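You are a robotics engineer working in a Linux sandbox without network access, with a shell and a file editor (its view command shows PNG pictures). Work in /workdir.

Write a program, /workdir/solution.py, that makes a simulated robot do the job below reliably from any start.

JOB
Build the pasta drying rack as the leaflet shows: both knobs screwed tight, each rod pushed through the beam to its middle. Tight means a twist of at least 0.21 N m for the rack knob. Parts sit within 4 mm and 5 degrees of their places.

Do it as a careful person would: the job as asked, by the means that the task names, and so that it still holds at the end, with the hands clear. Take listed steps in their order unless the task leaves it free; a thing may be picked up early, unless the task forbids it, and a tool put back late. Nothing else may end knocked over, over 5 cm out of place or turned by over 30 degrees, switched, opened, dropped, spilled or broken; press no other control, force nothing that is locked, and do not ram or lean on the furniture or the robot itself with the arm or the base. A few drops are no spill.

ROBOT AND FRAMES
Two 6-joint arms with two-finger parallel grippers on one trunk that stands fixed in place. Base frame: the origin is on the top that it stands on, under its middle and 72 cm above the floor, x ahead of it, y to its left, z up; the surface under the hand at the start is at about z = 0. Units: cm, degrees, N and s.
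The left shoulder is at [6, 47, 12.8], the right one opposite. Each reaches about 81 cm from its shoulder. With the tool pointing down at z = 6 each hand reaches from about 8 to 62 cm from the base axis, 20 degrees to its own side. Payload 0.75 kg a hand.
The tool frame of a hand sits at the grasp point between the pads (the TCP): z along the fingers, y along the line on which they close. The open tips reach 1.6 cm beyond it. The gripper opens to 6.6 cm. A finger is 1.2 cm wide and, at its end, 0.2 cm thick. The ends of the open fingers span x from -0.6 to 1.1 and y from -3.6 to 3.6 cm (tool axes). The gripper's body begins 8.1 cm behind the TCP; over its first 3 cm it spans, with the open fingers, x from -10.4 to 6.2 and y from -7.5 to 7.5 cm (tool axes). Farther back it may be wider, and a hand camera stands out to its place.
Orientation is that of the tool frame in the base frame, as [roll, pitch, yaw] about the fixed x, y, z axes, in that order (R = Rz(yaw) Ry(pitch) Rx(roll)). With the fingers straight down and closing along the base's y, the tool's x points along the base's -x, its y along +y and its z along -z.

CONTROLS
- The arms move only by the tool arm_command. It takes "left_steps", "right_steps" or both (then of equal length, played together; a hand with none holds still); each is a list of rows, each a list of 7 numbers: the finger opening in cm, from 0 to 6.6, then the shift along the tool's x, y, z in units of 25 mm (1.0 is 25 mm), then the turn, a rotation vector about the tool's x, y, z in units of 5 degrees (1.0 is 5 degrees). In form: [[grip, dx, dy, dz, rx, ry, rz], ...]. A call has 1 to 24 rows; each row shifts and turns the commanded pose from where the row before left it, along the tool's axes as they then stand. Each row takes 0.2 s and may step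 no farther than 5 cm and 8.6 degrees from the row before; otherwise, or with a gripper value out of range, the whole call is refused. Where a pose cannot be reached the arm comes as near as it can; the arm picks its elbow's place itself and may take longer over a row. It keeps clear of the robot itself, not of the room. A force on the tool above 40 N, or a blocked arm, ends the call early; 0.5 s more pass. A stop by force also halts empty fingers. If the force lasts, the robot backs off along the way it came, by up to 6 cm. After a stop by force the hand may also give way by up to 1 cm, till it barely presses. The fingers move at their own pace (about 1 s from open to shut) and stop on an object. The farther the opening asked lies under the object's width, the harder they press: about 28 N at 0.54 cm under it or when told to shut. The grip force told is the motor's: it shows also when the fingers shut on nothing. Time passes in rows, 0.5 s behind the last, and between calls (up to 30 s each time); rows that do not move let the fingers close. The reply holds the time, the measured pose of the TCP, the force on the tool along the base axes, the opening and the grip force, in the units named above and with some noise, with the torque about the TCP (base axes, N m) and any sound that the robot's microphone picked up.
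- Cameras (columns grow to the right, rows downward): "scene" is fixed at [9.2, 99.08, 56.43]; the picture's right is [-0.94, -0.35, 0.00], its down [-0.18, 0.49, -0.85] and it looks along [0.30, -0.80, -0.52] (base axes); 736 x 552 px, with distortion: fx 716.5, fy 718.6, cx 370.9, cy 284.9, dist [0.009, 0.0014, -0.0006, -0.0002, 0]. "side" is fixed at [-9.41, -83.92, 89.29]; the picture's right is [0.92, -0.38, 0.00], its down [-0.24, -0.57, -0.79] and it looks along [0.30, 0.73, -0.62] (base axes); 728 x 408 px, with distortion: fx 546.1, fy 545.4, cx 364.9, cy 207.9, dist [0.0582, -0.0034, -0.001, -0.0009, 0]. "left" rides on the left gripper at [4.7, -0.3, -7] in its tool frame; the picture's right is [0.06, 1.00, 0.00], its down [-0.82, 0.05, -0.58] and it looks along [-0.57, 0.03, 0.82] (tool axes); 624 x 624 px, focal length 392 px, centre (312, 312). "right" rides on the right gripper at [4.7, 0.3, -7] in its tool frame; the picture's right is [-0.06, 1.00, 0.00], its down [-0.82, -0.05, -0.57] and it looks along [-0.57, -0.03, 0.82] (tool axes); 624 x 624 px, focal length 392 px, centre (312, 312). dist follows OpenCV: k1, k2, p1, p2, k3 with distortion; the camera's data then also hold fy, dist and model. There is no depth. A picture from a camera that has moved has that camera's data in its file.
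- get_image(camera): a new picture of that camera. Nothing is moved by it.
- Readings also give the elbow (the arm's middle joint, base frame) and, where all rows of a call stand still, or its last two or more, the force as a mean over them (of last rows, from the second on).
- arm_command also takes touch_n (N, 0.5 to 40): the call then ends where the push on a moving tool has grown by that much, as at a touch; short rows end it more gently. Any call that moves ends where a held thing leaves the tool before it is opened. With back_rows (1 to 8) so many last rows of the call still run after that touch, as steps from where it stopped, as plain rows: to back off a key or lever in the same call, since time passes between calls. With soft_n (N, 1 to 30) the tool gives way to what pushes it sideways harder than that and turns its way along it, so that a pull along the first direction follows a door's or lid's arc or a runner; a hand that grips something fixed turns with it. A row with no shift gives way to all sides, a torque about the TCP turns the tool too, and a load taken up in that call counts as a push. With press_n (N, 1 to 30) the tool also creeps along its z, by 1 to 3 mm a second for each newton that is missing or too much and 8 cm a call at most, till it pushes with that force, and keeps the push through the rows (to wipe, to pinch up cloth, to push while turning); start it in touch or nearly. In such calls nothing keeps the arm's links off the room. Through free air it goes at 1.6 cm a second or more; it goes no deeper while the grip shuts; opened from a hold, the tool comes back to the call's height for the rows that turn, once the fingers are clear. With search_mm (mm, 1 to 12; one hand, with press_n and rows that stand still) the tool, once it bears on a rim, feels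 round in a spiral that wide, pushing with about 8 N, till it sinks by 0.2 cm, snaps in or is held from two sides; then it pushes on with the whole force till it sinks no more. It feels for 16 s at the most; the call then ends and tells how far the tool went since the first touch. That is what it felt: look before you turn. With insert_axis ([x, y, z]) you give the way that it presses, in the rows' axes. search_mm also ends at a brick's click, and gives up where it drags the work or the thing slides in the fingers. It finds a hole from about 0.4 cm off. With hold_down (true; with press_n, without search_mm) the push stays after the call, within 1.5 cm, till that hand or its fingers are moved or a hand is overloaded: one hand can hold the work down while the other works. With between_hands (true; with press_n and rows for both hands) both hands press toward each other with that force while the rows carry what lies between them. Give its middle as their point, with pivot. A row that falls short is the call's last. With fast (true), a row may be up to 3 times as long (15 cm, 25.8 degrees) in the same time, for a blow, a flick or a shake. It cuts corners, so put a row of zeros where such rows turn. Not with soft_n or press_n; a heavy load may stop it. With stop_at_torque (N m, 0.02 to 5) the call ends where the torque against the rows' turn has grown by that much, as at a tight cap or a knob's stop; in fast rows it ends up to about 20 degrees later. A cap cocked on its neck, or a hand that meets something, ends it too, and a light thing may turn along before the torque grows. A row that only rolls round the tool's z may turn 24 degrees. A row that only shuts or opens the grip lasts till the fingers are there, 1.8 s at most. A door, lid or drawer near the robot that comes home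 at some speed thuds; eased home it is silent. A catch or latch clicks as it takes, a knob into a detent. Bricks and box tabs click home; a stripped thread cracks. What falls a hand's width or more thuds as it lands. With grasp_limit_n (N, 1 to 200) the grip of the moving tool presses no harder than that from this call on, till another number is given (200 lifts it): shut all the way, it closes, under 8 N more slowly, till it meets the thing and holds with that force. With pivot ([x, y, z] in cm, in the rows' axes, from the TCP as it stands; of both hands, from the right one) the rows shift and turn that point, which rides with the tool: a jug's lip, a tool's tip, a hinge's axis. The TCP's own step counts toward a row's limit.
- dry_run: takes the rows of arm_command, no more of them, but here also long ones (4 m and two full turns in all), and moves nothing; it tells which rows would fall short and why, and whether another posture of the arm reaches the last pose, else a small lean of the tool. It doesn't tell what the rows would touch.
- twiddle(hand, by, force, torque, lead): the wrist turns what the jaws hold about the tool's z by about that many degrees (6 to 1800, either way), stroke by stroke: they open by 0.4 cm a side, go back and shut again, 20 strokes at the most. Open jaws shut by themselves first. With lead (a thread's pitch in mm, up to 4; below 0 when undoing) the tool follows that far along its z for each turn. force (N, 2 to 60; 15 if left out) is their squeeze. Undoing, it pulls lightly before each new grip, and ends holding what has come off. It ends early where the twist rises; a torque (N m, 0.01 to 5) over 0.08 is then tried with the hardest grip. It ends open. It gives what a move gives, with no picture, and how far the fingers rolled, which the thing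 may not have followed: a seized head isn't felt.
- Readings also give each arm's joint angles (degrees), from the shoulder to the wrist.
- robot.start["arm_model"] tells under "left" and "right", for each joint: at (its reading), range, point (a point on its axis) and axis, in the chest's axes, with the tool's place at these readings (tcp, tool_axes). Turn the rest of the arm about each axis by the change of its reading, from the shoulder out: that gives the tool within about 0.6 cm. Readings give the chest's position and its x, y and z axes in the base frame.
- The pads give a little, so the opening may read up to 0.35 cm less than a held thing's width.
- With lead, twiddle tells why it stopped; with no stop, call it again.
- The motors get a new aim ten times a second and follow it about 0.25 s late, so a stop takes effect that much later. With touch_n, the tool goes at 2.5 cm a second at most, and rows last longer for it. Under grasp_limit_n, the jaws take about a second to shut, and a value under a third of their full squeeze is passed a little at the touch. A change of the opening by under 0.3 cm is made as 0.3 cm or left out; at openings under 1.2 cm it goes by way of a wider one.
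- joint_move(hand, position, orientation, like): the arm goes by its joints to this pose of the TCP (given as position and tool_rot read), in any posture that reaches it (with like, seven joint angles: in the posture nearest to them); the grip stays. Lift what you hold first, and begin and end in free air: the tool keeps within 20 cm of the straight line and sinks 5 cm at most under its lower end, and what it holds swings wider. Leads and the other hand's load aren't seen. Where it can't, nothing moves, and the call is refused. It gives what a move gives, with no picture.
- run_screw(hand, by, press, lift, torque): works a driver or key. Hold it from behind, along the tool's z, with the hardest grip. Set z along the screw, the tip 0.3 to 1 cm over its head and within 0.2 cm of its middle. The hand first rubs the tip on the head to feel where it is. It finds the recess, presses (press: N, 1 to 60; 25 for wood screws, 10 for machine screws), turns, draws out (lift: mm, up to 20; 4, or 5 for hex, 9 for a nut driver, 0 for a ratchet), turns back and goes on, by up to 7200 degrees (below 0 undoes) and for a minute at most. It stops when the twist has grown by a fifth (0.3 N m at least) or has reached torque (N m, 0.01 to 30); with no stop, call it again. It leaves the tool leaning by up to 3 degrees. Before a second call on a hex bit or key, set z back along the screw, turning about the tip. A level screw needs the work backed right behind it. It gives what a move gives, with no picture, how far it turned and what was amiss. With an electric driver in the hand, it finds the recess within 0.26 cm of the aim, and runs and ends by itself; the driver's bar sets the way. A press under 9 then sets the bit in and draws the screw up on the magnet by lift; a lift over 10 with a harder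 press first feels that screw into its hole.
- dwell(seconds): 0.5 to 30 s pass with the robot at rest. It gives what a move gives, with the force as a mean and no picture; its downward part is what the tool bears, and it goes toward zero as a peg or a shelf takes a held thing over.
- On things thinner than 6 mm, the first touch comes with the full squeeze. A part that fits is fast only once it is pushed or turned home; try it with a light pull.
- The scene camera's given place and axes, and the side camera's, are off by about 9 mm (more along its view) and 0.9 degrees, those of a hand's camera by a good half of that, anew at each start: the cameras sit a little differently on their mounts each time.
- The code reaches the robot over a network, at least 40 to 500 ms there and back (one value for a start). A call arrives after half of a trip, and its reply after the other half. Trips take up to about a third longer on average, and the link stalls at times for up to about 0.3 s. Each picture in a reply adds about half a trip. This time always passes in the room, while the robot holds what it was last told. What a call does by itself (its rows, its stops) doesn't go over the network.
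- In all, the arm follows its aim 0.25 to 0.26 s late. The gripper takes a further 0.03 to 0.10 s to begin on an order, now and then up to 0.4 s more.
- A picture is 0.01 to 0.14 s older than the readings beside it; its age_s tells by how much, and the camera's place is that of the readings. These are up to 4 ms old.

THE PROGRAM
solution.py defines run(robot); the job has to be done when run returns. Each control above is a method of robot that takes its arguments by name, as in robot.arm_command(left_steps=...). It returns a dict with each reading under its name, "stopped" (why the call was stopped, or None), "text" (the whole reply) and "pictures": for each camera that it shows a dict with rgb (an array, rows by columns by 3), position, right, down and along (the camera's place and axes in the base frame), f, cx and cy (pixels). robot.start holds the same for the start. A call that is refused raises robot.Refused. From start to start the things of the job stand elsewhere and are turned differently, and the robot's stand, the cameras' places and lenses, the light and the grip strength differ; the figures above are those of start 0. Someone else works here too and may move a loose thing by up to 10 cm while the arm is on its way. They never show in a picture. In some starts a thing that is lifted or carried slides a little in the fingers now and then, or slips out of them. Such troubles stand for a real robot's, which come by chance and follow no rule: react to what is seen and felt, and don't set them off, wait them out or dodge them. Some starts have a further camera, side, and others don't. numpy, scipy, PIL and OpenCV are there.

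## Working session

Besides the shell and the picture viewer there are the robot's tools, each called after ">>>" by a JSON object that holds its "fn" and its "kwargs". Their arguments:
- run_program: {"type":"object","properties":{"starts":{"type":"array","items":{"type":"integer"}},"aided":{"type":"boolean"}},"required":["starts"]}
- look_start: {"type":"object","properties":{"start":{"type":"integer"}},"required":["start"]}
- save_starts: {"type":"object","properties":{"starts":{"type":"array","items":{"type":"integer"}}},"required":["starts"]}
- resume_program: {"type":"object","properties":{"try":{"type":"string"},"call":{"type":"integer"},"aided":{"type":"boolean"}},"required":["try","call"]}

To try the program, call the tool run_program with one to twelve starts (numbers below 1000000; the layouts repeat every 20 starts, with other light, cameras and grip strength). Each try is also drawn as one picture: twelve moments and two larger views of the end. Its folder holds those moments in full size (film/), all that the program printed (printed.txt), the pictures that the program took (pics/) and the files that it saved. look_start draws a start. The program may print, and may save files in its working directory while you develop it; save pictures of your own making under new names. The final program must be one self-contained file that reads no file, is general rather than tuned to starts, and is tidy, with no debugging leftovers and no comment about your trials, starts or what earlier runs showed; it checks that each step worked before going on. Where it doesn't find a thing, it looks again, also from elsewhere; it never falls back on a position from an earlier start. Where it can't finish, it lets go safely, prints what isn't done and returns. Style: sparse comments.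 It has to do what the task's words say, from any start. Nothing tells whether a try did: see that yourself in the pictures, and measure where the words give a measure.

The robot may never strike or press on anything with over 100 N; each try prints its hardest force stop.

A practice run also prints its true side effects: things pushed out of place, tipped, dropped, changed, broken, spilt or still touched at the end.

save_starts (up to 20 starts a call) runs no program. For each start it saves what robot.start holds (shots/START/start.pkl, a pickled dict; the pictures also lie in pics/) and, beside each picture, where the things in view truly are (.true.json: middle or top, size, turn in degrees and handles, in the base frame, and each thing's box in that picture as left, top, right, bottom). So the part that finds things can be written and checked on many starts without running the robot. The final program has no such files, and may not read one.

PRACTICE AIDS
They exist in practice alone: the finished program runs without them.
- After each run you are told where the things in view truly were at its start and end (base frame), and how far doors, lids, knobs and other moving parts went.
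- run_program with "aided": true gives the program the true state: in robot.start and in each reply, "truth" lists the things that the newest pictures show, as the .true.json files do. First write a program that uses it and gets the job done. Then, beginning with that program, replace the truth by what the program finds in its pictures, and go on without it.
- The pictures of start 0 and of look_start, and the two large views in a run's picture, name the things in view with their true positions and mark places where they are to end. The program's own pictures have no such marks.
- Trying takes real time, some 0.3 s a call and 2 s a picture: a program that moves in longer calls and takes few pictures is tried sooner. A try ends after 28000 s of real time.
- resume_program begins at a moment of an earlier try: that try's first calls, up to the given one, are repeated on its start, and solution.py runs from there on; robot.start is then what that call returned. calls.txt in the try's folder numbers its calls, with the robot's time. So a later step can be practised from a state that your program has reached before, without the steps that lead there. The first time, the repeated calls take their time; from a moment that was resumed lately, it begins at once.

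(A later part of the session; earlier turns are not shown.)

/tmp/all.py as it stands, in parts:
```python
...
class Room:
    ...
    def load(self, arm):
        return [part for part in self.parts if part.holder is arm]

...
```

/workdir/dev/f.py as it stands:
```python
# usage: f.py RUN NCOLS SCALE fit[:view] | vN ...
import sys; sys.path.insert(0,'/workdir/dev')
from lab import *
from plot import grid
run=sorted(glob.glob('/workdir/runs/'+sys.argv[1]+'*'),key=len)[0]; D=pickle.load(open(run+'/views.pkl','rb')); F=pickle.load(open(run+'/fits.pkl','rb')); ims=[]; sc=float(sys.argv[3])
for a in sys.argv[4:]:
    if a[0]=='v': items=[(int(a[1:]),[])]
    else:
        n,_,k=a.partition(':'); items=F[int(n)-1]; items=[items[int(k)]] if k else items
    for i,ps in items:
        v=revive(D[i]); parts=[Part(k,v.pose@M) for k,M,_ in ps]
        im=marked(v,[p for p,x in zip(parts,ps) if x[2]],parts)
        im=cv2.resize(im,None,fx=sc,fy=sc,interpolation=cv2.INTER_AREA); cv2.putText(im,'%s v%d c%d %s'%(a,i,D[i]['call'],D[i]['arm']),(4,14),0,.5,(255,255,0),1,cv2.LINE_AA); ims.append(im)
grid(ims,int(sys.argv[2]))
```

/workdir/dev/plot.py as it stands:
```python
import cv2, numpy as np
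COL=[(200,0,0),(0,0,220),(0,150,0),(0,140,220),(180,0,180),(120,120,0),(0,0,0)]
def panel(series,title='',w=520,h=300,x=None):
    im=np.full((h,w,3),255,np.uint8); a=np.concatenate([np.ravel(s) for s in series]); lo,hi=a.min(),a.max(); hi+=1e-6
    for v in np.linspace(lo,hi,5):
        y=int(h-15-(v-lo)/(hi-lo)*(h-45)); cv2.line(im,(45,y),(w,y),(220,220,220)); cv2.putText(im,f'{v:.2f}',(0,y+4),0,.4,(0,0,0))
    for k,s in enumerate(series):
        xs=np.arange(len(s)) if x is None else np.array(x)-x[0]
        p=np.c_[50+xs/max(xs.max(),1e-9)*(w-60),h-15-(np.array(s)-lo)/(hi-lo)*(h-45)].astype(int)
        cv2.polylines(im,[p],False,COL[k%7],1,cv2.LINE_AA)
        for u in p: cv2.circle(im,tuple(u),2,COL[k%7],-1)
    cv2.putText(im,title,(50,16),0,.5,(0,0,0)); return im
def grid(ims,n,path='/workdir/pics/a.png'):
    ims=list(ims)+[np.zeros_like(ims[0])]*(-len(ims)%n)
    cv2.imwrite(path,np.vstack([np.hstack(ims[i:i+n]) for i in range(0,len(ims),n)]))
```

View /workdir/pics/a.png

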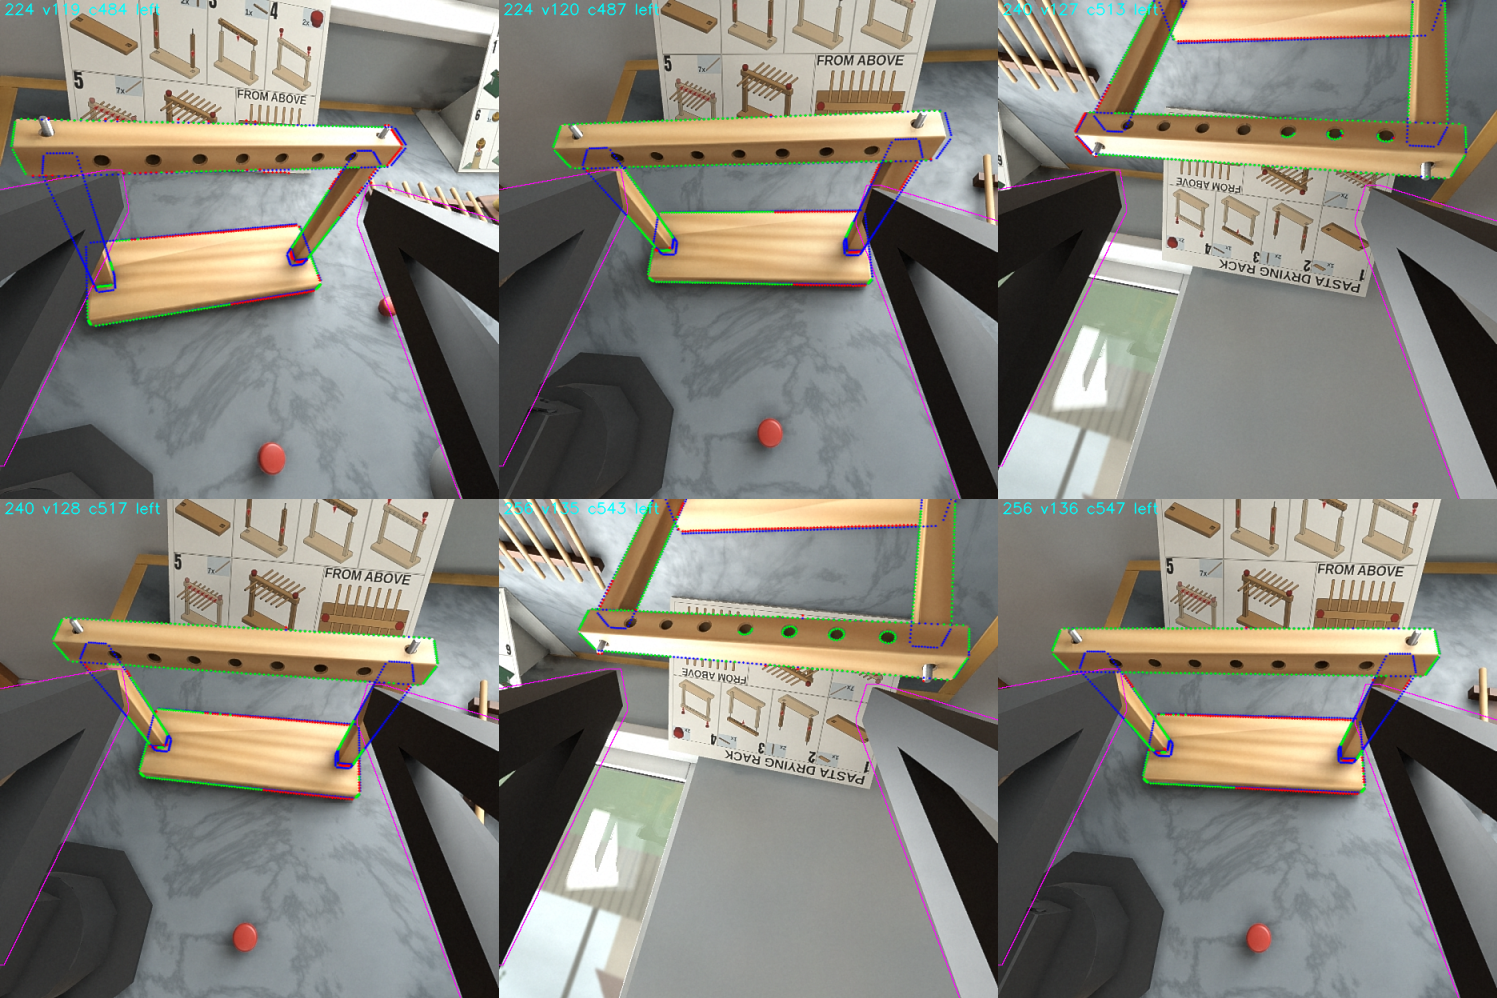

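```bash
cd /workdir; for d in runs/047* runs/051*; do echo -n "${d##*start}:$(grep -c 'beam off' $d/printed.txt) "; done; echo; grep -h "inspect beam" runs/047*/printed.txt runs/051*/printed.txt | awk '{$1="";print}' | cut -c1-90 | head -30; python dev/f.py 051_start57 2 1 185 194
```

```text
40:1 41:1 42:1 43:1 44:1 45:1 46:1 47:1 48:1 50:1 51:1 52:1 49:1 53:1 54:1 55:1 56:1 57:5 58:1 59:1 61:1 62:1 63:1 64:1 
 inspect beam 0 390 0.92 0.04 [ 0.02 -0. -0.01 -0.1 -0.06 0.02]
 inspect beam 0 363 0.94 0.05 [ 0.03 -0.03 -0.06 -0.12 0.2 -0.07]
 inspect beam 0 369 0.91 0.04 [ 0.04 0.02 -0.04 0.02 -0.08 0.15]
 inspect beam 0 368 0.87 0.04 [ 0.06 -0.04 -0.03 -0.08 0.16 -0.08]
 inspect beam 0 387 0.93 0.04 [ 0.06 -0.03 -0.07 -0.14 -0.01 -0.16]
 inspect beam 0 376 0.86 0.04 [ 0.01 -0.01 -0.02 -0.19 0.01 -0.18]
 inspect beam 0 410 0.92 0.04 [ 0.01 0.02 0. -0.2 -0.31 -0.17]
 inspect beam 0 376 0.89 0.04 [-0.04 0.01 0.01 -0.02 0.18 -0.03]
 inspect beam 0 340 0.77 0.04 [ 0.03 0.01 -0.04 -0.03 -0.36 -0.09]
 inspect beam 0 421 0.93 0.04 [ 0.07 -0.06 -0.15 -0. 0.16 -0.09]
 inspect beam 0 363 0.89 0.04 [ 0.05 -0.01 -0.02 -0.11 -0.28 -0.13]
 inspect beam 0 399 0.92 0.04 [ 0.03 -0.01 -0.03 -0.15 0.23 -0.19]
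 inspect beam 0 375 0.89 0.04 [ 0.03 0. -0.03 -0.14 -0.24 -0.14]
 inspect beam 0 431 0.98 0.04 [ 0.01 0. -0.03 -0.08 -0.03 0.05]
 inspect beam 0 387 0.95 0.04 [ 0.01 -0.01 -0.03 -0.14 -0.03 -0.14]
 inspect beam 0 406 0.93 0.04 [ 0.01 0. -0.01 -0.06 0.19 -0.03]
 inspect beam 0 419 0.95 0.04 [ 0.04 -0.01 -0.02 -0.14 -0.11 -0.16]
 inspect beam 0 38 0.14 0.16 [ 0.01 -0.13 -0.09 0.45 0.11 -0.33]
 inspect beam 0 366 0.96 0.04 [ 0.23 0.14 -0.29 0.17 0.39 0.17]
 inspect beam 0 395 0.98 0.04 [ 0.17 0.19 -0.26 -0.29 0.18 -0.26]
 inspect beam 0 365 0.95 0.04 [ 0. -0.03 0.01 0.09 -0.09 0.13]
 inspect beam 0 419 0.93 0.04 [-0.01 0. 0.07 -0.11 -0.43 -0.05]
 inspect beam 0 365 0.95 0.04 [-0.03 0.04 0.02 -0.15 0.4 -0.18]
 inspect beam 0 405 0.96 0.04 [ 0.05 0.02 -0.05 0.02 -0.12 0.1 ]
 inspect beam 0 402 0.92 0.04 [ 0.07 -0.03 -0.04 -0.01 -0.08 0.01]
 inspect beam 0 368 0.96 0.05 [-0.02 -0.02 0. 0.1 0.04 0.18]
```

View /workdir/pics/a.png

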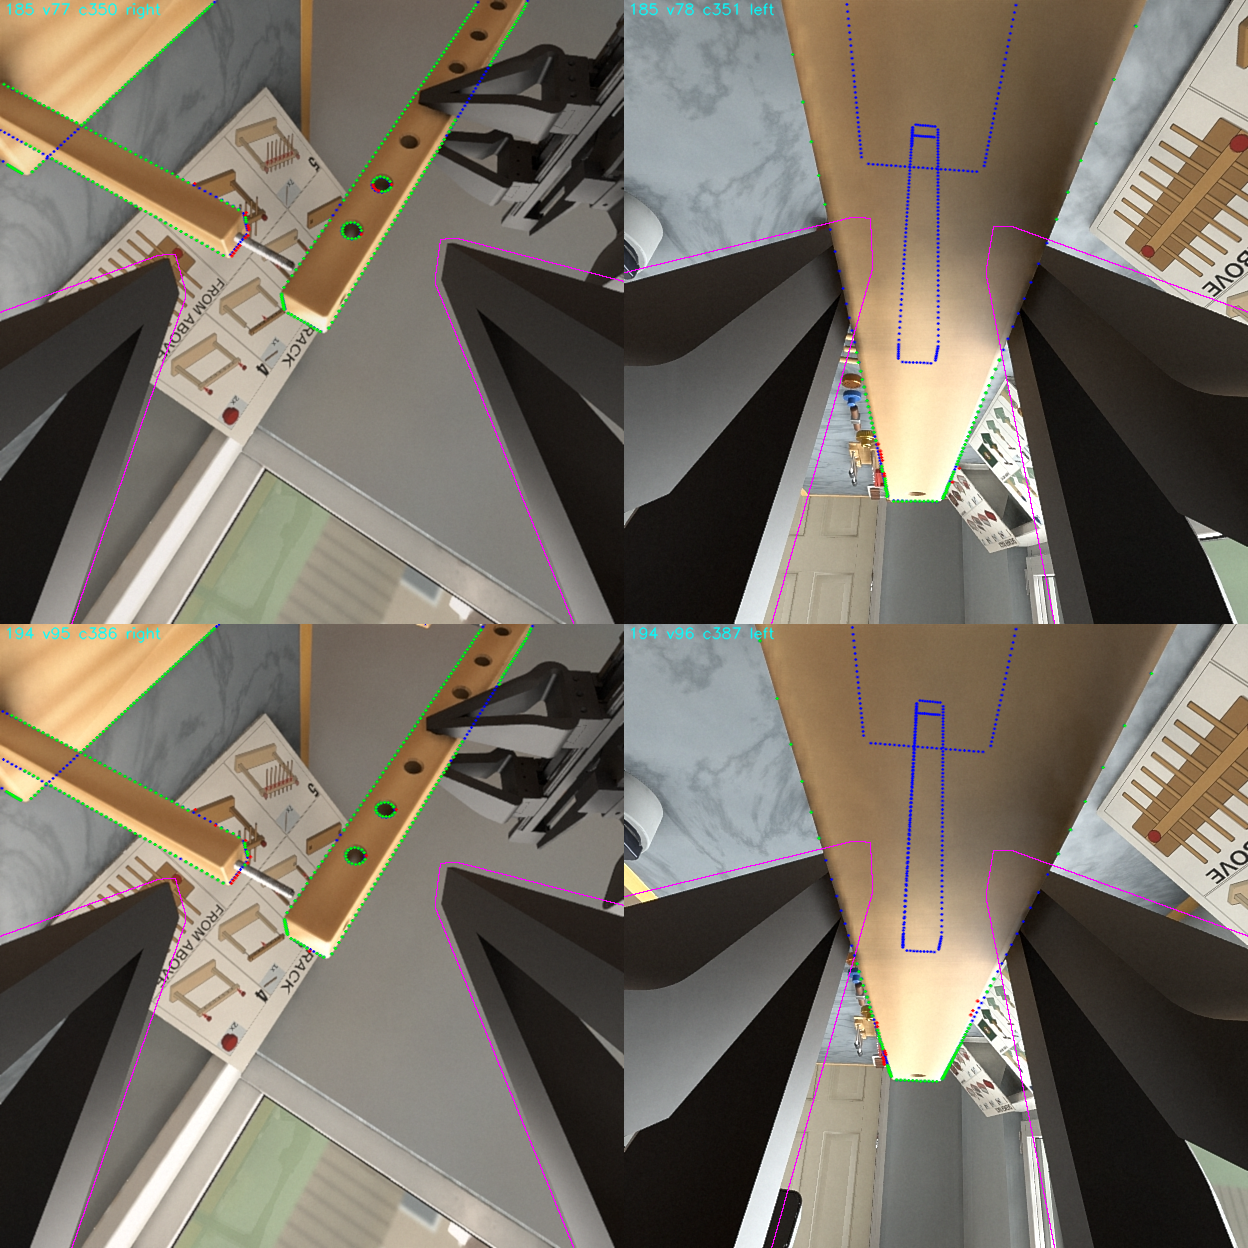

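```bash
cd /workdir; python - <<'EOF'
import re,glob,numpy as np,pickle
np.set_printoptions(suppress=True,linewidth=160,precision=2)
def nums(s): return [float(x) for x in re.findall(r'-?\d+\.?\d*(?:e-?\d+)?',s)]
for d in sorted(glob.glob('runs/047_*')+glob.glob('runs/051_*')):
    t=open(d+'/printed.txt').read(); s=t.split('## the beam')[1].split('\n')
    L=[nums(l.split('[')[-1]) for l in s if 'inspect post' in l][:2]
    tips=[(round(x[0]+np.radians(x[4])*14.9,2),round(x[1]-np.radians(x[3])*14.9,2)) for x in L]
    B=[nums(l.split('[')[-1]) for l in t.split('## the right knob')[-1].split('## rod')[0].split('\n') if '  beam ' in l][:3]
    cal=[l for l in t.split('\n') if l.startswith('f0 left')][0]
    print(d[-2:],[(float(a),float(b)) for a,b in tips],'cal',np.array(nums(cal.split('[')[2])),'miss %.1f'%np.mean(nums(cal.split('[')[1])))
V=pickle.load(open('runs/051_start57/views.pkl','rb'))
for i in (70,71,72,77,95,96,119,120):
    print(i,V[i]['call'],[(t['name'].split()[-1],t['centre'],t['yaw'],t['tilt']) for t in V[i]['truth'] if t['centre'][2]>12.5 or 'base' in t['name']])
EOF
```

```text
40 [(0.04, 0.01), (0.1, -0.02)] cal [ 0.    0.11  0.01  1.36 -2.44 -2.49] miss 1.1
41 [(0.14, -0.01), (0.11, 0.0)] cal [ 0.    0.2   0.19 -0.23  2.57  3.33] miss 1.5
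42 [(0.03, -0.0), (-0.06, 0.01)] cal [-0.   -0.09 -0.27 -0.83  2.61 -0.43] miss 1.3
43 [(-0.08, 0.0), (-0.08, -0.01)] cal [-0.   -0.48  0.31 -0.78  0.96  2.29] miss 1.2
44 [(0.1, -0.0), (0.08, 0.01)] cal [ 0.    0.13  0.04  0.35 -0.56 -2.33] miss 1.1
45 [(0.09, -0.01), (0.06, 0.0)] cal [ 0.    0.23 -0.02 -0.65  0.15  7.36] miss 1.5
46 [(0.16, 0.01), (0.23, 0.03)] cal [ 0.    0.21  0.12  2.44 -0.25  0.27] miss 1.4
47 [(0.03, -0.0), (0.02, 0.0)] cal [ 0.    0.27 -0.13 -0.12  0.62  1.36] miss 1.2
48 [(0.08, -0.01), (0.05, -0.03)] cal [ 0.    0.35 -0.4  -0.35  0.28 -2.23] miss 1.2
50 [(0.13, -0.03), (0.13, 0.01)] cal [ 0.   -0.12  0.76 -4.51 -0.61  0.92] miss 1.7
51 [(-0.02, -0.06), (-0.01, -0.03)] cal [-0.   -0.37 -0.01 -2.6  -0.14  1.98] miss 1.9
52 [(0.15, -0.02), (0.13, -0.0)] cal [-0.    0.16  0.43  0.4   0.23  1.37] miss 1.5
49 [(-0.02, -0.01), (0.03, -0.02)] cal [ 0.    0.2  -0.14  1.24  1.45  0.59] miss 1.1
53 [(0.21, -0.02), (0.18, 0.03)] cal [0.   0.31 0.19 0.56 0.65 1.87] miss 1.6
54 [(0.16, 0.01), (0.22, 0.01)] cal [ 0.    0.55 -0.13  3.44 -1.41  0.85] miss 2.0
55 [(-0.0, -0.02), (-0.08, -0.01)] cal [-0.   -0.04 -0.05 -1.45 -1.39 -1.62] miss 0.8
56 [(0.11, -0.05), (0.15, -0.01)] cal [ 0.    0.2  -0.09 -1.11  2.76 -0.48] miss 1.3
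57 [(0.37, -0.01), (0.15, 0.03)] cal [ 0.    0.52  0.11 -2.97 -2.01 -2.58] miss 2.5
58 [(0.09, -0.02), (0.12, 0.0)] cal [-0.    0.07  0.1   0.81  1.01  2.91] miss 1.2
59 [(-0.06, -0.01), (-0.13, -0.03)] cal [-0.   -0.31 -0.33 -0.19  0.47 -4.65] miss 1.7
61 [(0.03, -0.02), (-0.01, -0.0)] cal [-0.    0.08  0.17 -0.22  2.61  2.69] miss 1.2
62 [(0.09, -0.02), (-0.05, -0.0)] cal [-0.    0.01 -0.41 -0.85  2.72 -0.93] miss 1.6
63 [(-0.08, 0.01), (-0.07, -0.02)] cal [-0.   -0.32  0.18 -0.78  1.01  1.78] miss 1.2
64 [(0.12, -0.0), (0.09, 0.02)] cal [ 0.    0.15 -0.04  0.34 -0.5  -1.81] miss 1.0
70 321 [('base', [33.2, 27.4, 1.3], -88.0, 0), ('post', [33.7, 13.4, 13.5], -178.0, 0), ('post', [32.7, 41.4, 13.5], -178.0, 0)]
71 325 [('base', [33.2, 27.4, 1.3], -88.0, 0), ('post', [33.7, 13.4, 13.5], -178.0, 0), ('post', [32.7, 41.4, 13.5], -178.0, 0)]
72 328 [('base', [33.2, 27.4, 1.3], -88.0, 0), ('post', [33.7, 13.4, 13.5], -178.0, 0), ('post', [32.7, 41.4, 13.5], -178.0, 0)]
77 350 [('base', [33.2, 27.4, 1.3], -88.0, 0), ('beam', [33.1, 27.2, 28.3], -88.0, 0), ('post', [33.7, 13.4, 13.5], -178.0, 0), ('post', [32.7, 41.4, 13.5], -178.0, 0)]
95 386 [('base', [33.2, 27.4, 1.3], -88.0, 0), ('beam', [32.9, 27.4, 28.5], -87.0, 1), ('post', [33.7, 13.4, 13.5], -178.0, 0), ('post', [32.7, 41.4, 13.5], -178.0, 0)]
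96 387 [('base', [33.2, 27.4, 1.3], -88.0, 0), ('beam', [32.9, 27.4, 28.5], -87.0, 1), ('post', [33.7, 13.4, 13.5], -178.0, 0), ('post', [32.7, 41.4, 13.5], -178.0, 0)]
119 484 [('base', [33.2, 27.4, 1.3], -88.0, 0), ('beam', [33.2, 27.5, 23.9], -88.0, 0), ('post', [33.7, 13.4, 13.5], -178.0, 0), ('post', [32.7, 41.4, 13.5], -178.0, 0)]
120 487 [('base', [33.2, 27.4, 1.3], -88.0, 0), ('beam', [33.2, 27.5, 23.9], -88.0, 0), ('post', [33.7, 13.4, 13.5], -178.0, 0), ('post', [32.7, 41.4, 13.5], -178.0, 0)]
```

```bash
cd /workdir; for s in 53 62; do sed -n '/## the right post/,/## the left post/p' runs/051_start$s/printed.txt | grep -v "found rod\|found knob" | cut -c1-170 | head -24; done; for s in 54 59 61 62 63; do echo "-- $s"; grep -B5 "not in its hole" runs/051_start$s/printed.txt | cut -c1-170; done
```

```text
## the right post
f34   locate post 0.99 125 [ 0.02 -0.03  0.07 -0.06  0.    0.  ] 0.05
f34   stud 0
f34   stud 0.3
f36   locate post 0.0 0 [ 0.  0.  0. -0.  0.  0.] 0.2
f38   locate post 0.74 224 [ 0.04 -0.02 -0.04 -0.03 -0.27  0.03] 0.05
f40   locate post 0.0 0 [ 0.  0.  0. -0.  0.  0.] 0.2
f42   locate post 0.59 224 [ 0.   -0.   -0.   -0.   -0.01 -0.01] 0.05
the right post: the post is not where it was
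f43   base 1.0 [ 0.   -0.01  0.   -0.01  0.01  0.01]
f52   found beam 1.0 [44.16 15.99  1.36]
f65   found post 1.0 [46.75 41.04  1.08]
f65   found post 0.99 [33.07 34.67  1.09]
the right post: the left camera finds no place to look from
f76   base 0.97 [ 0.01  0.01 -0.01 -0.    0.02  0.01]
f86   found beam 1.0 [44.16 16.01  1.35]
f99   found post 1.0 [46.74 41.02  1.08]
f99   found post 0.99 [33.08 34.67  1.11]
f110   rack 1.0 338 [-0.06 -0.04 -0.02 -0.01  0.   -0.01]
f111   inspect post -14.0 14 0.08 0.15 [ 0.02  0.08 -0.01 -0.22  0.03  0.12]
f112   locate post 1.0 124 [ 0.02 -0.05 -0.05 -0.06  0.   -0.  ] 0.06
f112   stud 0
f112   stud 0.3
f113   locate post 1.0 80 [ 0.05  0.03 -0.02 -0.05 -0.01  0.  ] 0.1
## the right post
f32   locate post 0.86 108 [-0.02 -0.    0.08  0.   -0.    0.  ] 0.05
f32   stud 0.3
f34   locate post 0.0 0 [ 0.  0.  0. -0. -0.  0.] 0.2
f36   locate post 0.56 114 [-0.03  0.   -0.04 -0.01 -0.75  0.12] 0.11
f38   locate post 0.0 0 [ 0.  0.  0. -0. -0.  0.] 0.2
f40   locate post 0.41 114 [-0.03  0.   -0.04 -0.01 -0.75  0.12] 0.11
the right post: the post is not where it was
f41   base 1.0 [ 0.   -0.01  0.01  0.03 -0.02 -0.04]
f49   found beam 0.99 [45.63  9.52  1.39]
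f62   found post 1.0 [37.96 47.23  1.12]
f62   found post 0.99 [27.05 33.46  1.1 ]
the right post: the left camera finds no place to look from
f72   base 1.0 [ 0.01  0.01 -0.    0.01  0.01  0.04]
f80   found beam 1.0 [45.62  9.52  1.4 ]
f93   found post 1.0 [37.94 47.25  1.12]
f93   found post 0.99 [27.07 33.47  1.11]
f104   rack 1.0 282 [-0.13 -0.    0.06 -0.03 -0.    0.02]
f105   inspect post -14.0 19 0.11 0.3 [ 0.02  0.07 -0.   -0.16  0.06 -0.2 ]
f106   locate post 1.0 126 [-0.02 -0.    0.03 -0.01 -0.    0.  ] 0.05
f106   stud 0.13
f106   stud 0.43
f107   locate post 1.0 73 [-0.    0.01 -0.1  -0.02 -0.01  0.  ] 0.1
f107   grasp off [-0.1   0.03  0.03  0.06 -0.34 -0.08] t 375.9
-- 54
f615   beam 0.87 98 [ 0.05 -0.16 -0.07  0.09  0.65 -0.12]
f618   rod 0.83 103 0.07 [-5.79 -0.11 -0.08 -0.    0.09  0.42]
f618   slide -5.47 -5.69 [ 0.07 -0.17 -0.24] 0.07
f621   beam 0.84 88 [ 0.07 -0.    0.04  0.01  0.56 -0.11]
f639   rod 0.29 30 0.09 [-4.46 -0.01  0.23 -0.01  3.76 -0.48]
rod 6: the rod is not in its hole
-- 59
f503   beam 0.92 131 [ 0.12 -0.16  0.06  0.    0.08 -0.09]
f521   rod 0.56 53 0.1 [-3.06  0.08  0.12  0.    0.63 -0.41]
f521   slide -3.1 -2.96 [0.08 0.1  0.02] 0.13
f522   beam 0.93 130 [ 0.14 -0.17  0.08  0.01  0.14 -0.11]
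f540   rod 0.41 44 0.12 [-2.25  0.01  0.13  0.02  2.18  0.57]
rod 5: the rod is not in its hole
--
f642   beam 0.88 55 [ 0.11 -0.14 -0.08  0.03 -0.17  0.08]
f660   rod 0.69 84 0.07 [-5.76  0.05  0.11  0.    0.11  0.06]
f660   slide -5.61 -5.74 [ 0.11  0.04 -0.01] 0.14
f661   beam 0.83 62 [ 0.13 -0.16 -0.09  0.05 -0.2   0.2 ]
f679   rod 0.49 49 0.19 [-4.64  0.1   0.05  0.02  0.97 -1.54]
rod 6: the rod is not in its hole
-- 61
f346   beam 0.96 106 [ 0.06 -0.1  -0.08  0.09  1.36 -0.08]
f364   rod 0.59 70 0.09 [-3.34  0.03 -0.18  0.03 -2.28 -0.91]
f364   slide -3.18 -3.19 [0.02 0.08 0.17] 0.09
f365   beam 0.96 106 [ 0.07 -0.11 -0.1   0.11  1.32 -0.11]
f383   rod 0.48 61 0.1 [-2.09 -0.05 -0.08 -0.   -1.02  0.66]
rod 3: the rod is not in its hole
-- 62
f467   beam 0.93 126 [-0.03 -0.22 -0.27 -0.   -0.43  0.27]
f470   rod 0.79 95 0.06 [-8.   -0.01 -0.06  0.    0.29 -0.43]
f470   slide -7.87 -7.94 [ 0.06 -0.13 -0.03] -0.13
f471   beam 0.92 124 [-0.06 -0.24 -0.25 -0.01 -0.46  0.29]
f489   rod 0.49 43 0.07 [-6.84 -0.15 -0.04  0.01 -0.12  1.05]
rod 4: the rod is not in its hole
-- 63
f694   beam 1.0 71 [ 0.1   0.18  0.04 -0.14 -0.64  0.16]
f712   rod 0.73 86 0.07 [-6.87  0.03  0.15 -0.    0.93 -0.12]
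f712   slide -6.82 -6.64 [0.12 0.11 0.01] 0.08
f713   beam 0.89 54 [ 0.16 -0.01 -0.09 -0.04 -0.45  0.13]
f731   rod 0.37 42 0.09 [-5.65 -0.02  0.26  0.01  2.45  0.39]
rod 7: the rod is not in its hole
```

```bash
cd /workdir; sed -n '/## rod 7/,$p' runs/051_start62/printed.txt | grep -v "  beam \|locate\|in hand\|step" | cut -c1-170 | tail -28; python dev/t38.py 051 2>&1 | tail -20 | cut -c1-200
```

```text
f844   rod 0.81 98 0.11 [-1.77  0.    0.01 -0.    1.02 -0.61]
f844   slide -1.89 -1.68 [-0.14  0.15  0.09] -0.03
f848   rod 0.8 98 0.13 [-0.68 -0.01 -0.01 -0.    1.03 -0.58]
f848   slide -0.69 -0.59 [-0.06  0.16  0.13] -0.04
f852   rod 0.8 98 0.14 [-0.4  -0.02 -0.03 -0.    0.91 -0.47]
f852   slide -0.1 -0.31 [0.01 0.28 0.13] 0.28
f856   rod 0.81 100 0.14 [ 0.14 -0.02 -0.03 -0.    1.56 -0.99]
f856   slide 0.22 0.23 [0.   0.25 0.07] -0.04
f857   both 1.0 0.9 0 [ 0.04  0.05 -0.1  -0.17 -0.49  0.17] [-0.14 -0.2  -0.15 -0.19  0.12  0.11]
f879   inspect rod -10.8 239 0.99 0.04 [ 0.23  0.02 -0.04  0.    0.44  0.15]
f879   tip error 0.09
== checkpoint c14 call 1250 t 2211.1
## the last look at the rods
f880   rack 1.0 213 [ 0.07  0.03  0.02 -0.   -0.03  0.22]
f883   review -10.8 True [  0.23 -10.79  -0.05   0.    -0.08   0.18]
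f884   review -7.2 True [-0.09 -7.2  -0.04 -0.   -0.08 -0.62]
f885   review -3.6 True [-0.01 -3.58 -0.04 -0.   -0.17 -0.68]
f886   review 0.0 True [ 0.05  0.01 -0.02  0.   -0.06  0.11]
f887   review 3.6 True [-0.08  3.62 -0.02  0.   -0.08  0.55]
f888   review 7.2 True [-0.01  7.23 -0.03 -0.   -0.18 -0.59]
f889   review 10.8 True [ 0.04 10.84 -0.04  0.   -0.14 -0.64]
== checkpoint c15 call 1258 t 2223.5
ALL DONE
VERDICT post z [13.5 13.5] beam z 23.9 knob z [26.5 26.5] rods [ 0.05  0.02 -0.09  0.1   0.08 -0.03  0.36] twists [0.34 0.32]
real 2356 cpu 95 t 2229.8 


                                                                                                                                                                          
start53 y 0.0 slide -1.73 inspect -1.78 share 1.0 232.0
start54 y -7.2 slide -5.69 inspect -4.39 share 1.0 239.0
start54 y -10.8 slide -2.94 inspect -2.99 share 0.98 241.0
start55 y 0.0 slide -0.03 inspect 0.29 share 0.88 215.0
start59 y 7.2 slide 0.08 inspect 0.26 share 0.98 239.0
start59 y -3.6 slide -2.96 inspect -1.98 share 0.99 238.0
start59 y -7.2 slide -5.74 inspect -4.66 share 0.98 229.0
start61 y 10.8 slide -1.64 inspect -1.94 share 0.91 203.0
start61 y 3.6 slide -3.19 inspect -1.91 share 0.94 235.0
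start61 y 0.0 slide -0.1 inspect -0.26 share 0.98 239.0
start62 y 3.6 slide -0.89 inspect -0.83 share 1.0 243.0
start62 y 0.0 slide -7.94 inspect -6.75 share 0.98 247.0
start63 y 3.6 slide -0.35 inspect -0.45 share 0.99 245.0
start63 y -10.8 slide -6.64 inspect -5.63 share 1.0 248.0
77 truth -0.005 0.109
slide mean 0.005 sd 0.092 range -0.2 0.22 by y [ 0.   -0.01  0.01  0.02 -0.01 -0.01  0.04]
inspect mean 0.003 sd 0.055 range -0.16 0.13 by y [-0.   -0.02  0.01 -0.01  0.01 -0.    0.02]
review mean 0.006 sd 0.062 range -0.18 0.15 by y [ 0.02  0.    0.01  0.01 -0.01 -0.01  0.02]
insp-rev -0.0035064935064935067 0.03463225108157468 -0.08 0.10999999999999999
```

```bash
cd /workdir; grep -B8 -A6 "something blocks" runs/051_start59/printed.txt | cut -c1-170; grep -B8 -A3 "no clear way" runs/051_start59/printed.txt | cut -c1-170; grep -h -B3 BINDS runs/051*/printed.txt | grep "slide\|  rod" | cut -c1-150
```

```text
f283   tip error 0.2
== checkpoint c9 call 655 t 1254.2
## rod 3
f284   locate rod 0.96 133 [ 0.08  0.09 -0.02  0.    0.   -0.54] 0.06
f285   locate rod 0.95 107 [ 0.   -0.01  0.    0.   -0.01 -0.08] 0.13
f285   grasp off [ 0.08  0.12  0.13 -0.06  0.07  0.33] t 1279.9
f285   stop left True 1.5 4 [-0.04  0.45 -4.02]
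f285   blocked 2.6 [ 0.2   0.36  0.56 -0.47  0.19 -0.15]
rod 3: something blocks the left hand
f285   anchor left True [ 0.68  1.52  1.58 -1.97  0.83  0.04]
f285   anchor right True [-0.01  0.07  1.2   0.59 -1.4   0.08]
f286   base 0.86 [ 0.03  0.04 -0.02  0.05 -0.19  0.03]
f293   found rod 0.98 [ 34.96 -32.6    1.7 ]
f293   found rod 0.95 [ 35.08 -24.6    1.7 ]
f293   found rod 0.93 [35.14 -8.73  1.71]
f832   locate rod 0.96 127 [ 0.03  0.   -0.01  0.   -0.   -0.19] 0.07
f833   locate rod 1.0 64 [-0.1  -0.04 -0.01  0.    0.01 -0.02] 0.07
f833   grasp off [ 0.08 -0.03  0.07 -0.08  0.33  0.04] t 2127.1
f834   in hand rod 0.85 40 [-0.06 -0.02  0.02  0.    0.14  0.03]
f835   locate rod 0.94 132 [ 0.04 -0.18 -0.11 -0.    0.2   0.19] 0.15
f836   locate rod 0.82 91 [0.04 0.09 0.07 0.   0.04 0.11] 0.17
f836   grasp off [ 0.    0.1   0.04  0.07 -0.12  0.01] t 2150.1
f836   rolls 2 (0, 0)
rod 7: no clear way for the left arm
f837   base 0.89 [-0.01  0.01 -0.01  0.01 -0.24  0.05]
f840   found rod 0.86 [26.97 45.93  1.68]
f841   both 1.0 0.85 0 [-0.08 -0.01 -0.08 -0.15 -0.67  0.12] [ 0.22 -0.36 -0.23 -0.27 -0.02 -0.34]
f427   rod 0.84 103 0.12 [-1.8  -0.02 -0.04 -0.   -1.22  0.76]
f427   slide -0.65 -1.73 [ 0.35 -0.04  0.09] 0.5
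f765   rod 0.82 100 0.11 [-3.04 -0.06 -0.07  0.   -1.79  1.35]
f765   slide -1.67 -2.94 [ 0.49 -0.27 -0.02] 0.36
f132   rod 0.81 94 0.11 [-1.74 -0.   -0.01  0.   -1.47  0.97]
f132   slide -0.67 -1.64 [0.11 0.13 0.07] 0.71
f365   rod 0.83 103 0.13 [-0.96  0.   -0.01 -0.   -1.12  0.94]
f365   slide 0.05 -0.89 [ 0.16 -0.14 -0.07] 0.69
f338   rod 0.82 103 0.12 [-0.52  0.02  0.03  0.   -0.68  0.52]
f338   slide 0.12 -0.35 [ 0.01 -0.08  0.02] 0.55
```

```bash
cd /workdir; ls; wc -l src/*.py; cat dev/ed.py; cat dev/runner.py; cat dev/lab.py
```

```text
dev
old
pics
runs
shots
solution.py
src
start0
   90 src/a_geometry.py
  128 src/b_shapes.py
  194 src/c_vision.py
   70 src/c_zfinding.py
  243 src/d_arm.py
  157 src/d_planning.py
  351 src/e_cell.py
  559 src/f_job.py
 1792 total
def sub(f,a,b):
    f='/workdir/src/'+f if '/' not in f else f
    s=open(f).read(); assert s.count(a)==1,(f,s.count(a),a); open(f,'w').write(s.replace(a,b))
def cut(f,a,b,new):
    f='/workdir/src/'+f; s=open(f).read(); i=s.index(a); j=s.index(b,i) if b else len(s); open(f,'w').write(s[:i]+new+s[j:])
import sys,time; sys.path.insert(0,'/workdir/dev')
from lab import *
def run(robot): play(Job(Counted(robot)))
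import glob, pickle, os, sys
exec(compile(''.join(open(f).read() for f in sorted(glob.glob('/workdir/src/[a-y]_*.py'))),'/tmp/all.py','exec'))
open('/tmp/all.py','w').write(''.join(open(f).read() for f in sorted(glob.glob('/workdir/src/[a-y]_*.py'))))
np.set_printoptions(suppress=True,linewidth=160,precision=2)
def note(*a): print(*[round(float(x),2) if isinstance(x,(float,np.floating)) else x for x in a])
class Counted:
    def __init__(s,robot,n=0): s.r=robot; s.n=n; s.start=robot.start; s.Refused=robot.Refused; s.last=None
    def __getattr__(s,name):
        def f(**kw):
            out=getattr(s.r,name)(**kw); s.n+=1; s.last=out
            h='right' if 'right_steps' in kw or 'right' in (kw.get('hand'),kw.get('camera')) else 'left'; c=LOG['c']; a=getattr(c,h,None)
            if name=='get_image': return out
            with open('trace.txt','a') as f: print(s.n,name[:3],h[0],len(kw.get(h+'_steps',())),out['t'],out[h+'_position'],out[h+'_joint angles'],'F',out[h+'_force'],'w',out[h+'_width'],out[h+'_grasp_force'],a and a.lag[:,0].round(1),file=f)
            if out.get('stopped') and 'torque' not in out['stopped']: print('STOPPED',name,s.n,out['stopped'][:80])
            for l in out['text'].split('\n'):
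                if 'sound' in l or 'micro' in l: print('SOUND',s.n,l)
            return out
        return f
def checkpoint(job,name):
    job.call('dwell',seconds=0.5); r=job.robot; job.robot=None
    pickle.dump((job,r.n),open(name+'.pkl','wb')); job.robot=r; print('== checkpoint',name,'call',r.n,'t',job.reading['t'])
def restore(robot,path):
    job,n=pickle.load(open('/workdir/runs/'+path+'.pkl','rb')); job.robot=Counted(robot,n); job.reading=robot.start
    for a in job.arms: a.refresh(); a.adrift=True
    return job
CAM=np.array([4.7,0,-7])
def aimed(target,dist,yaw,pitch,roll=0,off=15):
    R=rot([0,0,yaw])@rot([0,pitch,0])@rot([roll,0,0])@DOWN
    return pose(R,np.array(target)-dist*R@rot(-off*Y)@Z-R@CAM)
def overlay(view,parts,name=None,mask=True):
    im=view.rgb[:,:,::-1].copy()
    if mask: im[cv2.morphologyEx(view.free,cv2.MORPH_GRADIENT,np.ones((2,2)))>0]=(255,0,255)
    for p in parts:
        if p.outline is None: continue
        P,_,ok=contour(p.outline,apply(inv(p.pose),view.pose[:3,3])); W=apply(p.pose,P[ok])
        W=W[apply(inv(view.pose),W)[:,2]>1]
        for u in view.project(W): cv2.circle(im,tuple(int(a) for a in np.clip(u*16,-1e5,1e5)),10,(0,255,0),-1,cv2.LINE_AA,4)
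    if name: cv2.imwrite(name,im)
    return im
def truth(r,name): return [t for t in r.get('truth',[]) if name in t['name']]
def tr(c,*names):
    for n in names:
        for t in truth(c.robot.last,n): print('   truth',t['name'],t['centre'],t['yaw'],t['tilt'],t['foot_top_z'])
def extra(c): return [l for l in c.reading['text'].split('\n') if not l.startswith(('left','right','t:','chest'))]
def rd(c,a,tag=''): print(tag,'tcp',a.tool[:3,3],'F',a.force,'tq',c.reading[a.name+'_wrist_torque'],'w',a.width,a.squeeze,extra(c))
def loadcal(c,f):
    cal,B=pickle.load(open(f,'rb'))
    for a,(b,m,o) in zip(c.arms,cal): a.bias,a.mount,a.offset,a.calibrated=b,m,o,True; a.refresh()
    return Part('base',B)
def from_truth(c,T,off):
    c.posts=[];c.knobs=[];c.rods=[]
    for t in T:
        p=np.array(t['centre'])+off; R=rot(Z*((t['yaw']+180)%180-90)); n=t['name']
        if n=='rack post': c.posts.append(Part('post',pose(R@rot(Y*90),p)@shift(0,0,-1.95)))
        if n=='drilled beam': beam=Part('beam',pose(R,p))
        if n=='rack knob': c.knobs.append(Part('knob',pose(None,p)))
        if n=='drying rod': c.rods.append(Part('rod',pose(R,p)))
    c.room.parts=[c.base,beam]+c.posts+c.knobs+c.rods
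    c.room.fixtures['leaflet']=(pose(rot(-45*Y),[beam.pose[0,3]+5,0,0])@shift(0,0,-30),np.array([60,100,30]))
def resync(c,a):
    T=a.tool_at(a.read_joints,0)
    c.call('joint_move',hand=a.name,position=T[:3,3].round(4).tolist(),orientation=Rotation.from_matrix(T[:3,:3]).as_euler('xyz',degrees=True).round(4).tolist()); a.command=T
def keep(view):
    return dict(arm=view.arm.name,joints=view.joints,pose=view.pose,png=cv2.imencode('.png',view.rgb)[1],width=view.width,tool=view.tool,cast=np.median(view.arm.casts,0))
class Dummy: pass
def revive(d):
    a=Dummy(); a.name=d['arm']; a.read_joints=d['joints']; a.tool=d['tool']; a.width=d['width']; a.mount=inv(d['tool'])@d['pose']; a.calibrated=d.get('cal',True); a.casts=[d.get('cast',np.ones(3))]
    v=View(a,dict(rgb=cv2.imdecode(d['png'],1),f=392.,cx=312.,cy=312.)); return v
def views_of(run): return [revive(d) for d in pickle.load(open(f'/workdir/runs/{run}/views.pkl','rb'))]
def marked(view,parts,others=(),reach=3):
    im=view.rgb[:,:,::-1].copy()
    im[cv2.morphologyEx(view.free,cv2.MORPH_GRADIENT,np.ones((2,2)))>0]=(255,0,255)
    for p in parts:
        P,_,ok=contour(p.outline,apply(inv(p.pose),view.pose[:3,3])); W=apply(p.pose,P[ok]); W=W[apply(inv(view.pose),W)[:,2]>1]
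        for u in view.project(W): cv2.circle(im,tuple(int(a) for a in np.clip(u*16,-1e5,1e5)),12,(255,0,0),-1,cv2.LINE_AA,4)
        rows,t,n=view.edges_of(p,list(dict.fromkeys([*parts,*others])),reach)[:3]
        if len(rows):
            e=misfit(view,p,rows,t,n)[0]
            for u,x in zip(t,e): cv2.circle(im,tuple(int(a) for a in u*16),16,(0,255,0) if abs(x)<1 else (0,0,255),-1,cv2.LINE_AA,4)
    return im
def final_views(run):
    c,_=pickle.load(open(f'/workdir/runs/{run}/cal.pkl','rb')); out=[]
    for d in pickle.load(open(f'/workdir/runs/{run}/views.pkl','rb')):
        a=c.left if d['arm']=='left' else c.right
        d.setdefault('hue',{'1':(.41,.42),'4':(.46,.48),'6':(.46,.48),'9':(.49,.46),'13':(.46,.4),'14':(.48,.48)}[run.split('start')[1]][d['arm']=='right']); d['tool']=a.tool_at(d['joints']+a.bias); d['pose']=d['tool']@a.mount; out.append(revive(d))
    return c,out
LOG={'views':[],'fits':[],'c':None}
def note(*a): print('f%d'%len(LOG['fits']),*[round(float(x),2) if isinstance(x,(float,np.floating)) else x for x in a])
def hook(c):
    LOG['c']=c; look=Arm.look; fit=Cell.fit
    def logged(a):
        v=look(a); v.index=len(LOG['views']); d=keep(v); d['call']=c.robot.n; d['truth']=(c.robot.last or {}).get('truth'); d['mount']=a.mount; LOG['views'].append(d); return v
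    def fitted(s,views,spreads,others=None,**k):
        f=fit(s,views,spreads,others,**k); ps=list(dict.fromkeys([p for p in spreads if isinstance(p,Part)]+(others or s.room.parts)))
        LOG['fits'].append([(v.index,[(p.kind,v.relative(p),p in spreads or p.holder in spreads) for p in ps]) for v in views]); return f
    Arm.look=logged; Cell.fit=fitted
def unhook():
    pickle.dump(LOG['views'],open('views.pkl','wb')); pickle.dump(LOG['fits'],open('fits.pkl','wb'))
def seen(c,*names):
    T=LOG['views'][-1]['truth'] or []
    out=[(t['name'].split()[-1],t['centre'],t['yaw'],t['tilt']) for t in T if t['centre'][2]>5 and t['centre'][1]>-15 and 'leaflet' not in t['name'] or 'rack base' in t['name']]
    if out: print('   truth',*['%s%s y%d t%d'%o for o in out])
def play(c,first=0,last=99):
    import time,traceback
    t0=time.time(); hook(c); steps=list(c.steps())
    try:
        for k,step in list(enumerate(steps))[first:last]:
            print('##',step[0])
            if not c.attempt(*step): print('GAVE UP',step[0]); break
            checkpoint(c,f'c{k}')
        else: print('ALL DONE')
        if last==99: c.stand_down(); verdict(c)
    except Exception: print('CRASH',traceback.format_exc()[-1500:])
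    finally: unhook(); print('real',round(time.time()-t0),'cpu',round(time.process_time()),'t',c.reading['t'],'\n'*3+' '*3000)
def resume(robot,last=99):
    "Picks the checkpoint whose reading is that of the start."
    for f in sorted(glob.glob('/workdir/runs/0[4-9]*/c*.pkl'))[::-1]:
        if os.path.basename(f)[1:-4].isdigit():
            try: job,n=pickle.load(open(f,'rb'))
            except Exception: continue
            if abs(job.reading['t']-robot.start['t'])<0.15 and norm(np.array(job.reading['left_position'])-robot.start['left_position'])<.3: break
    else: raise SystemExit('no checkpoint')
    print('from',f); c=restore(robot,f[len('/workdir/runs/'):-4]); c.outlook=None
    for a in c.arms:
        if not hasattr(a,'blocked'): a.blocked=False; a.lag=np.tile([0,.17],(6,1))
    return c,int(os.path.basename(f)[1:-4])+1
def verdict(c):
    T={}
    for cam in ('scene','left','right'):
        for t in c.robot.get_image(camera=cam).get('truth',[]): T[(t['name'],tuple(t['centre']))]=t
    T=list(T.values()); g=lambda n:sorted([t['centre'] for t in T if t['name']==n],key=lambda p:-p[1])
    try:
        P=np.array(g('rack post')); K=np.array(g('rack knob')); B=np.array(g('drilled beam')[0]); u=unit(K[0]-K[1]); n=np.cross(u,Z)
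        print('VERDICT post z',P[:,2],'beam z',B[2],'knob z',K[:,2],'rods',np.array([(np.array(r)-(B+K.sum(0))/3)@n for r in g('drying rod')]),'twists',np.array(list(c.twists.values())))
    except Exception as e: print('VERDICT ?',e)
```

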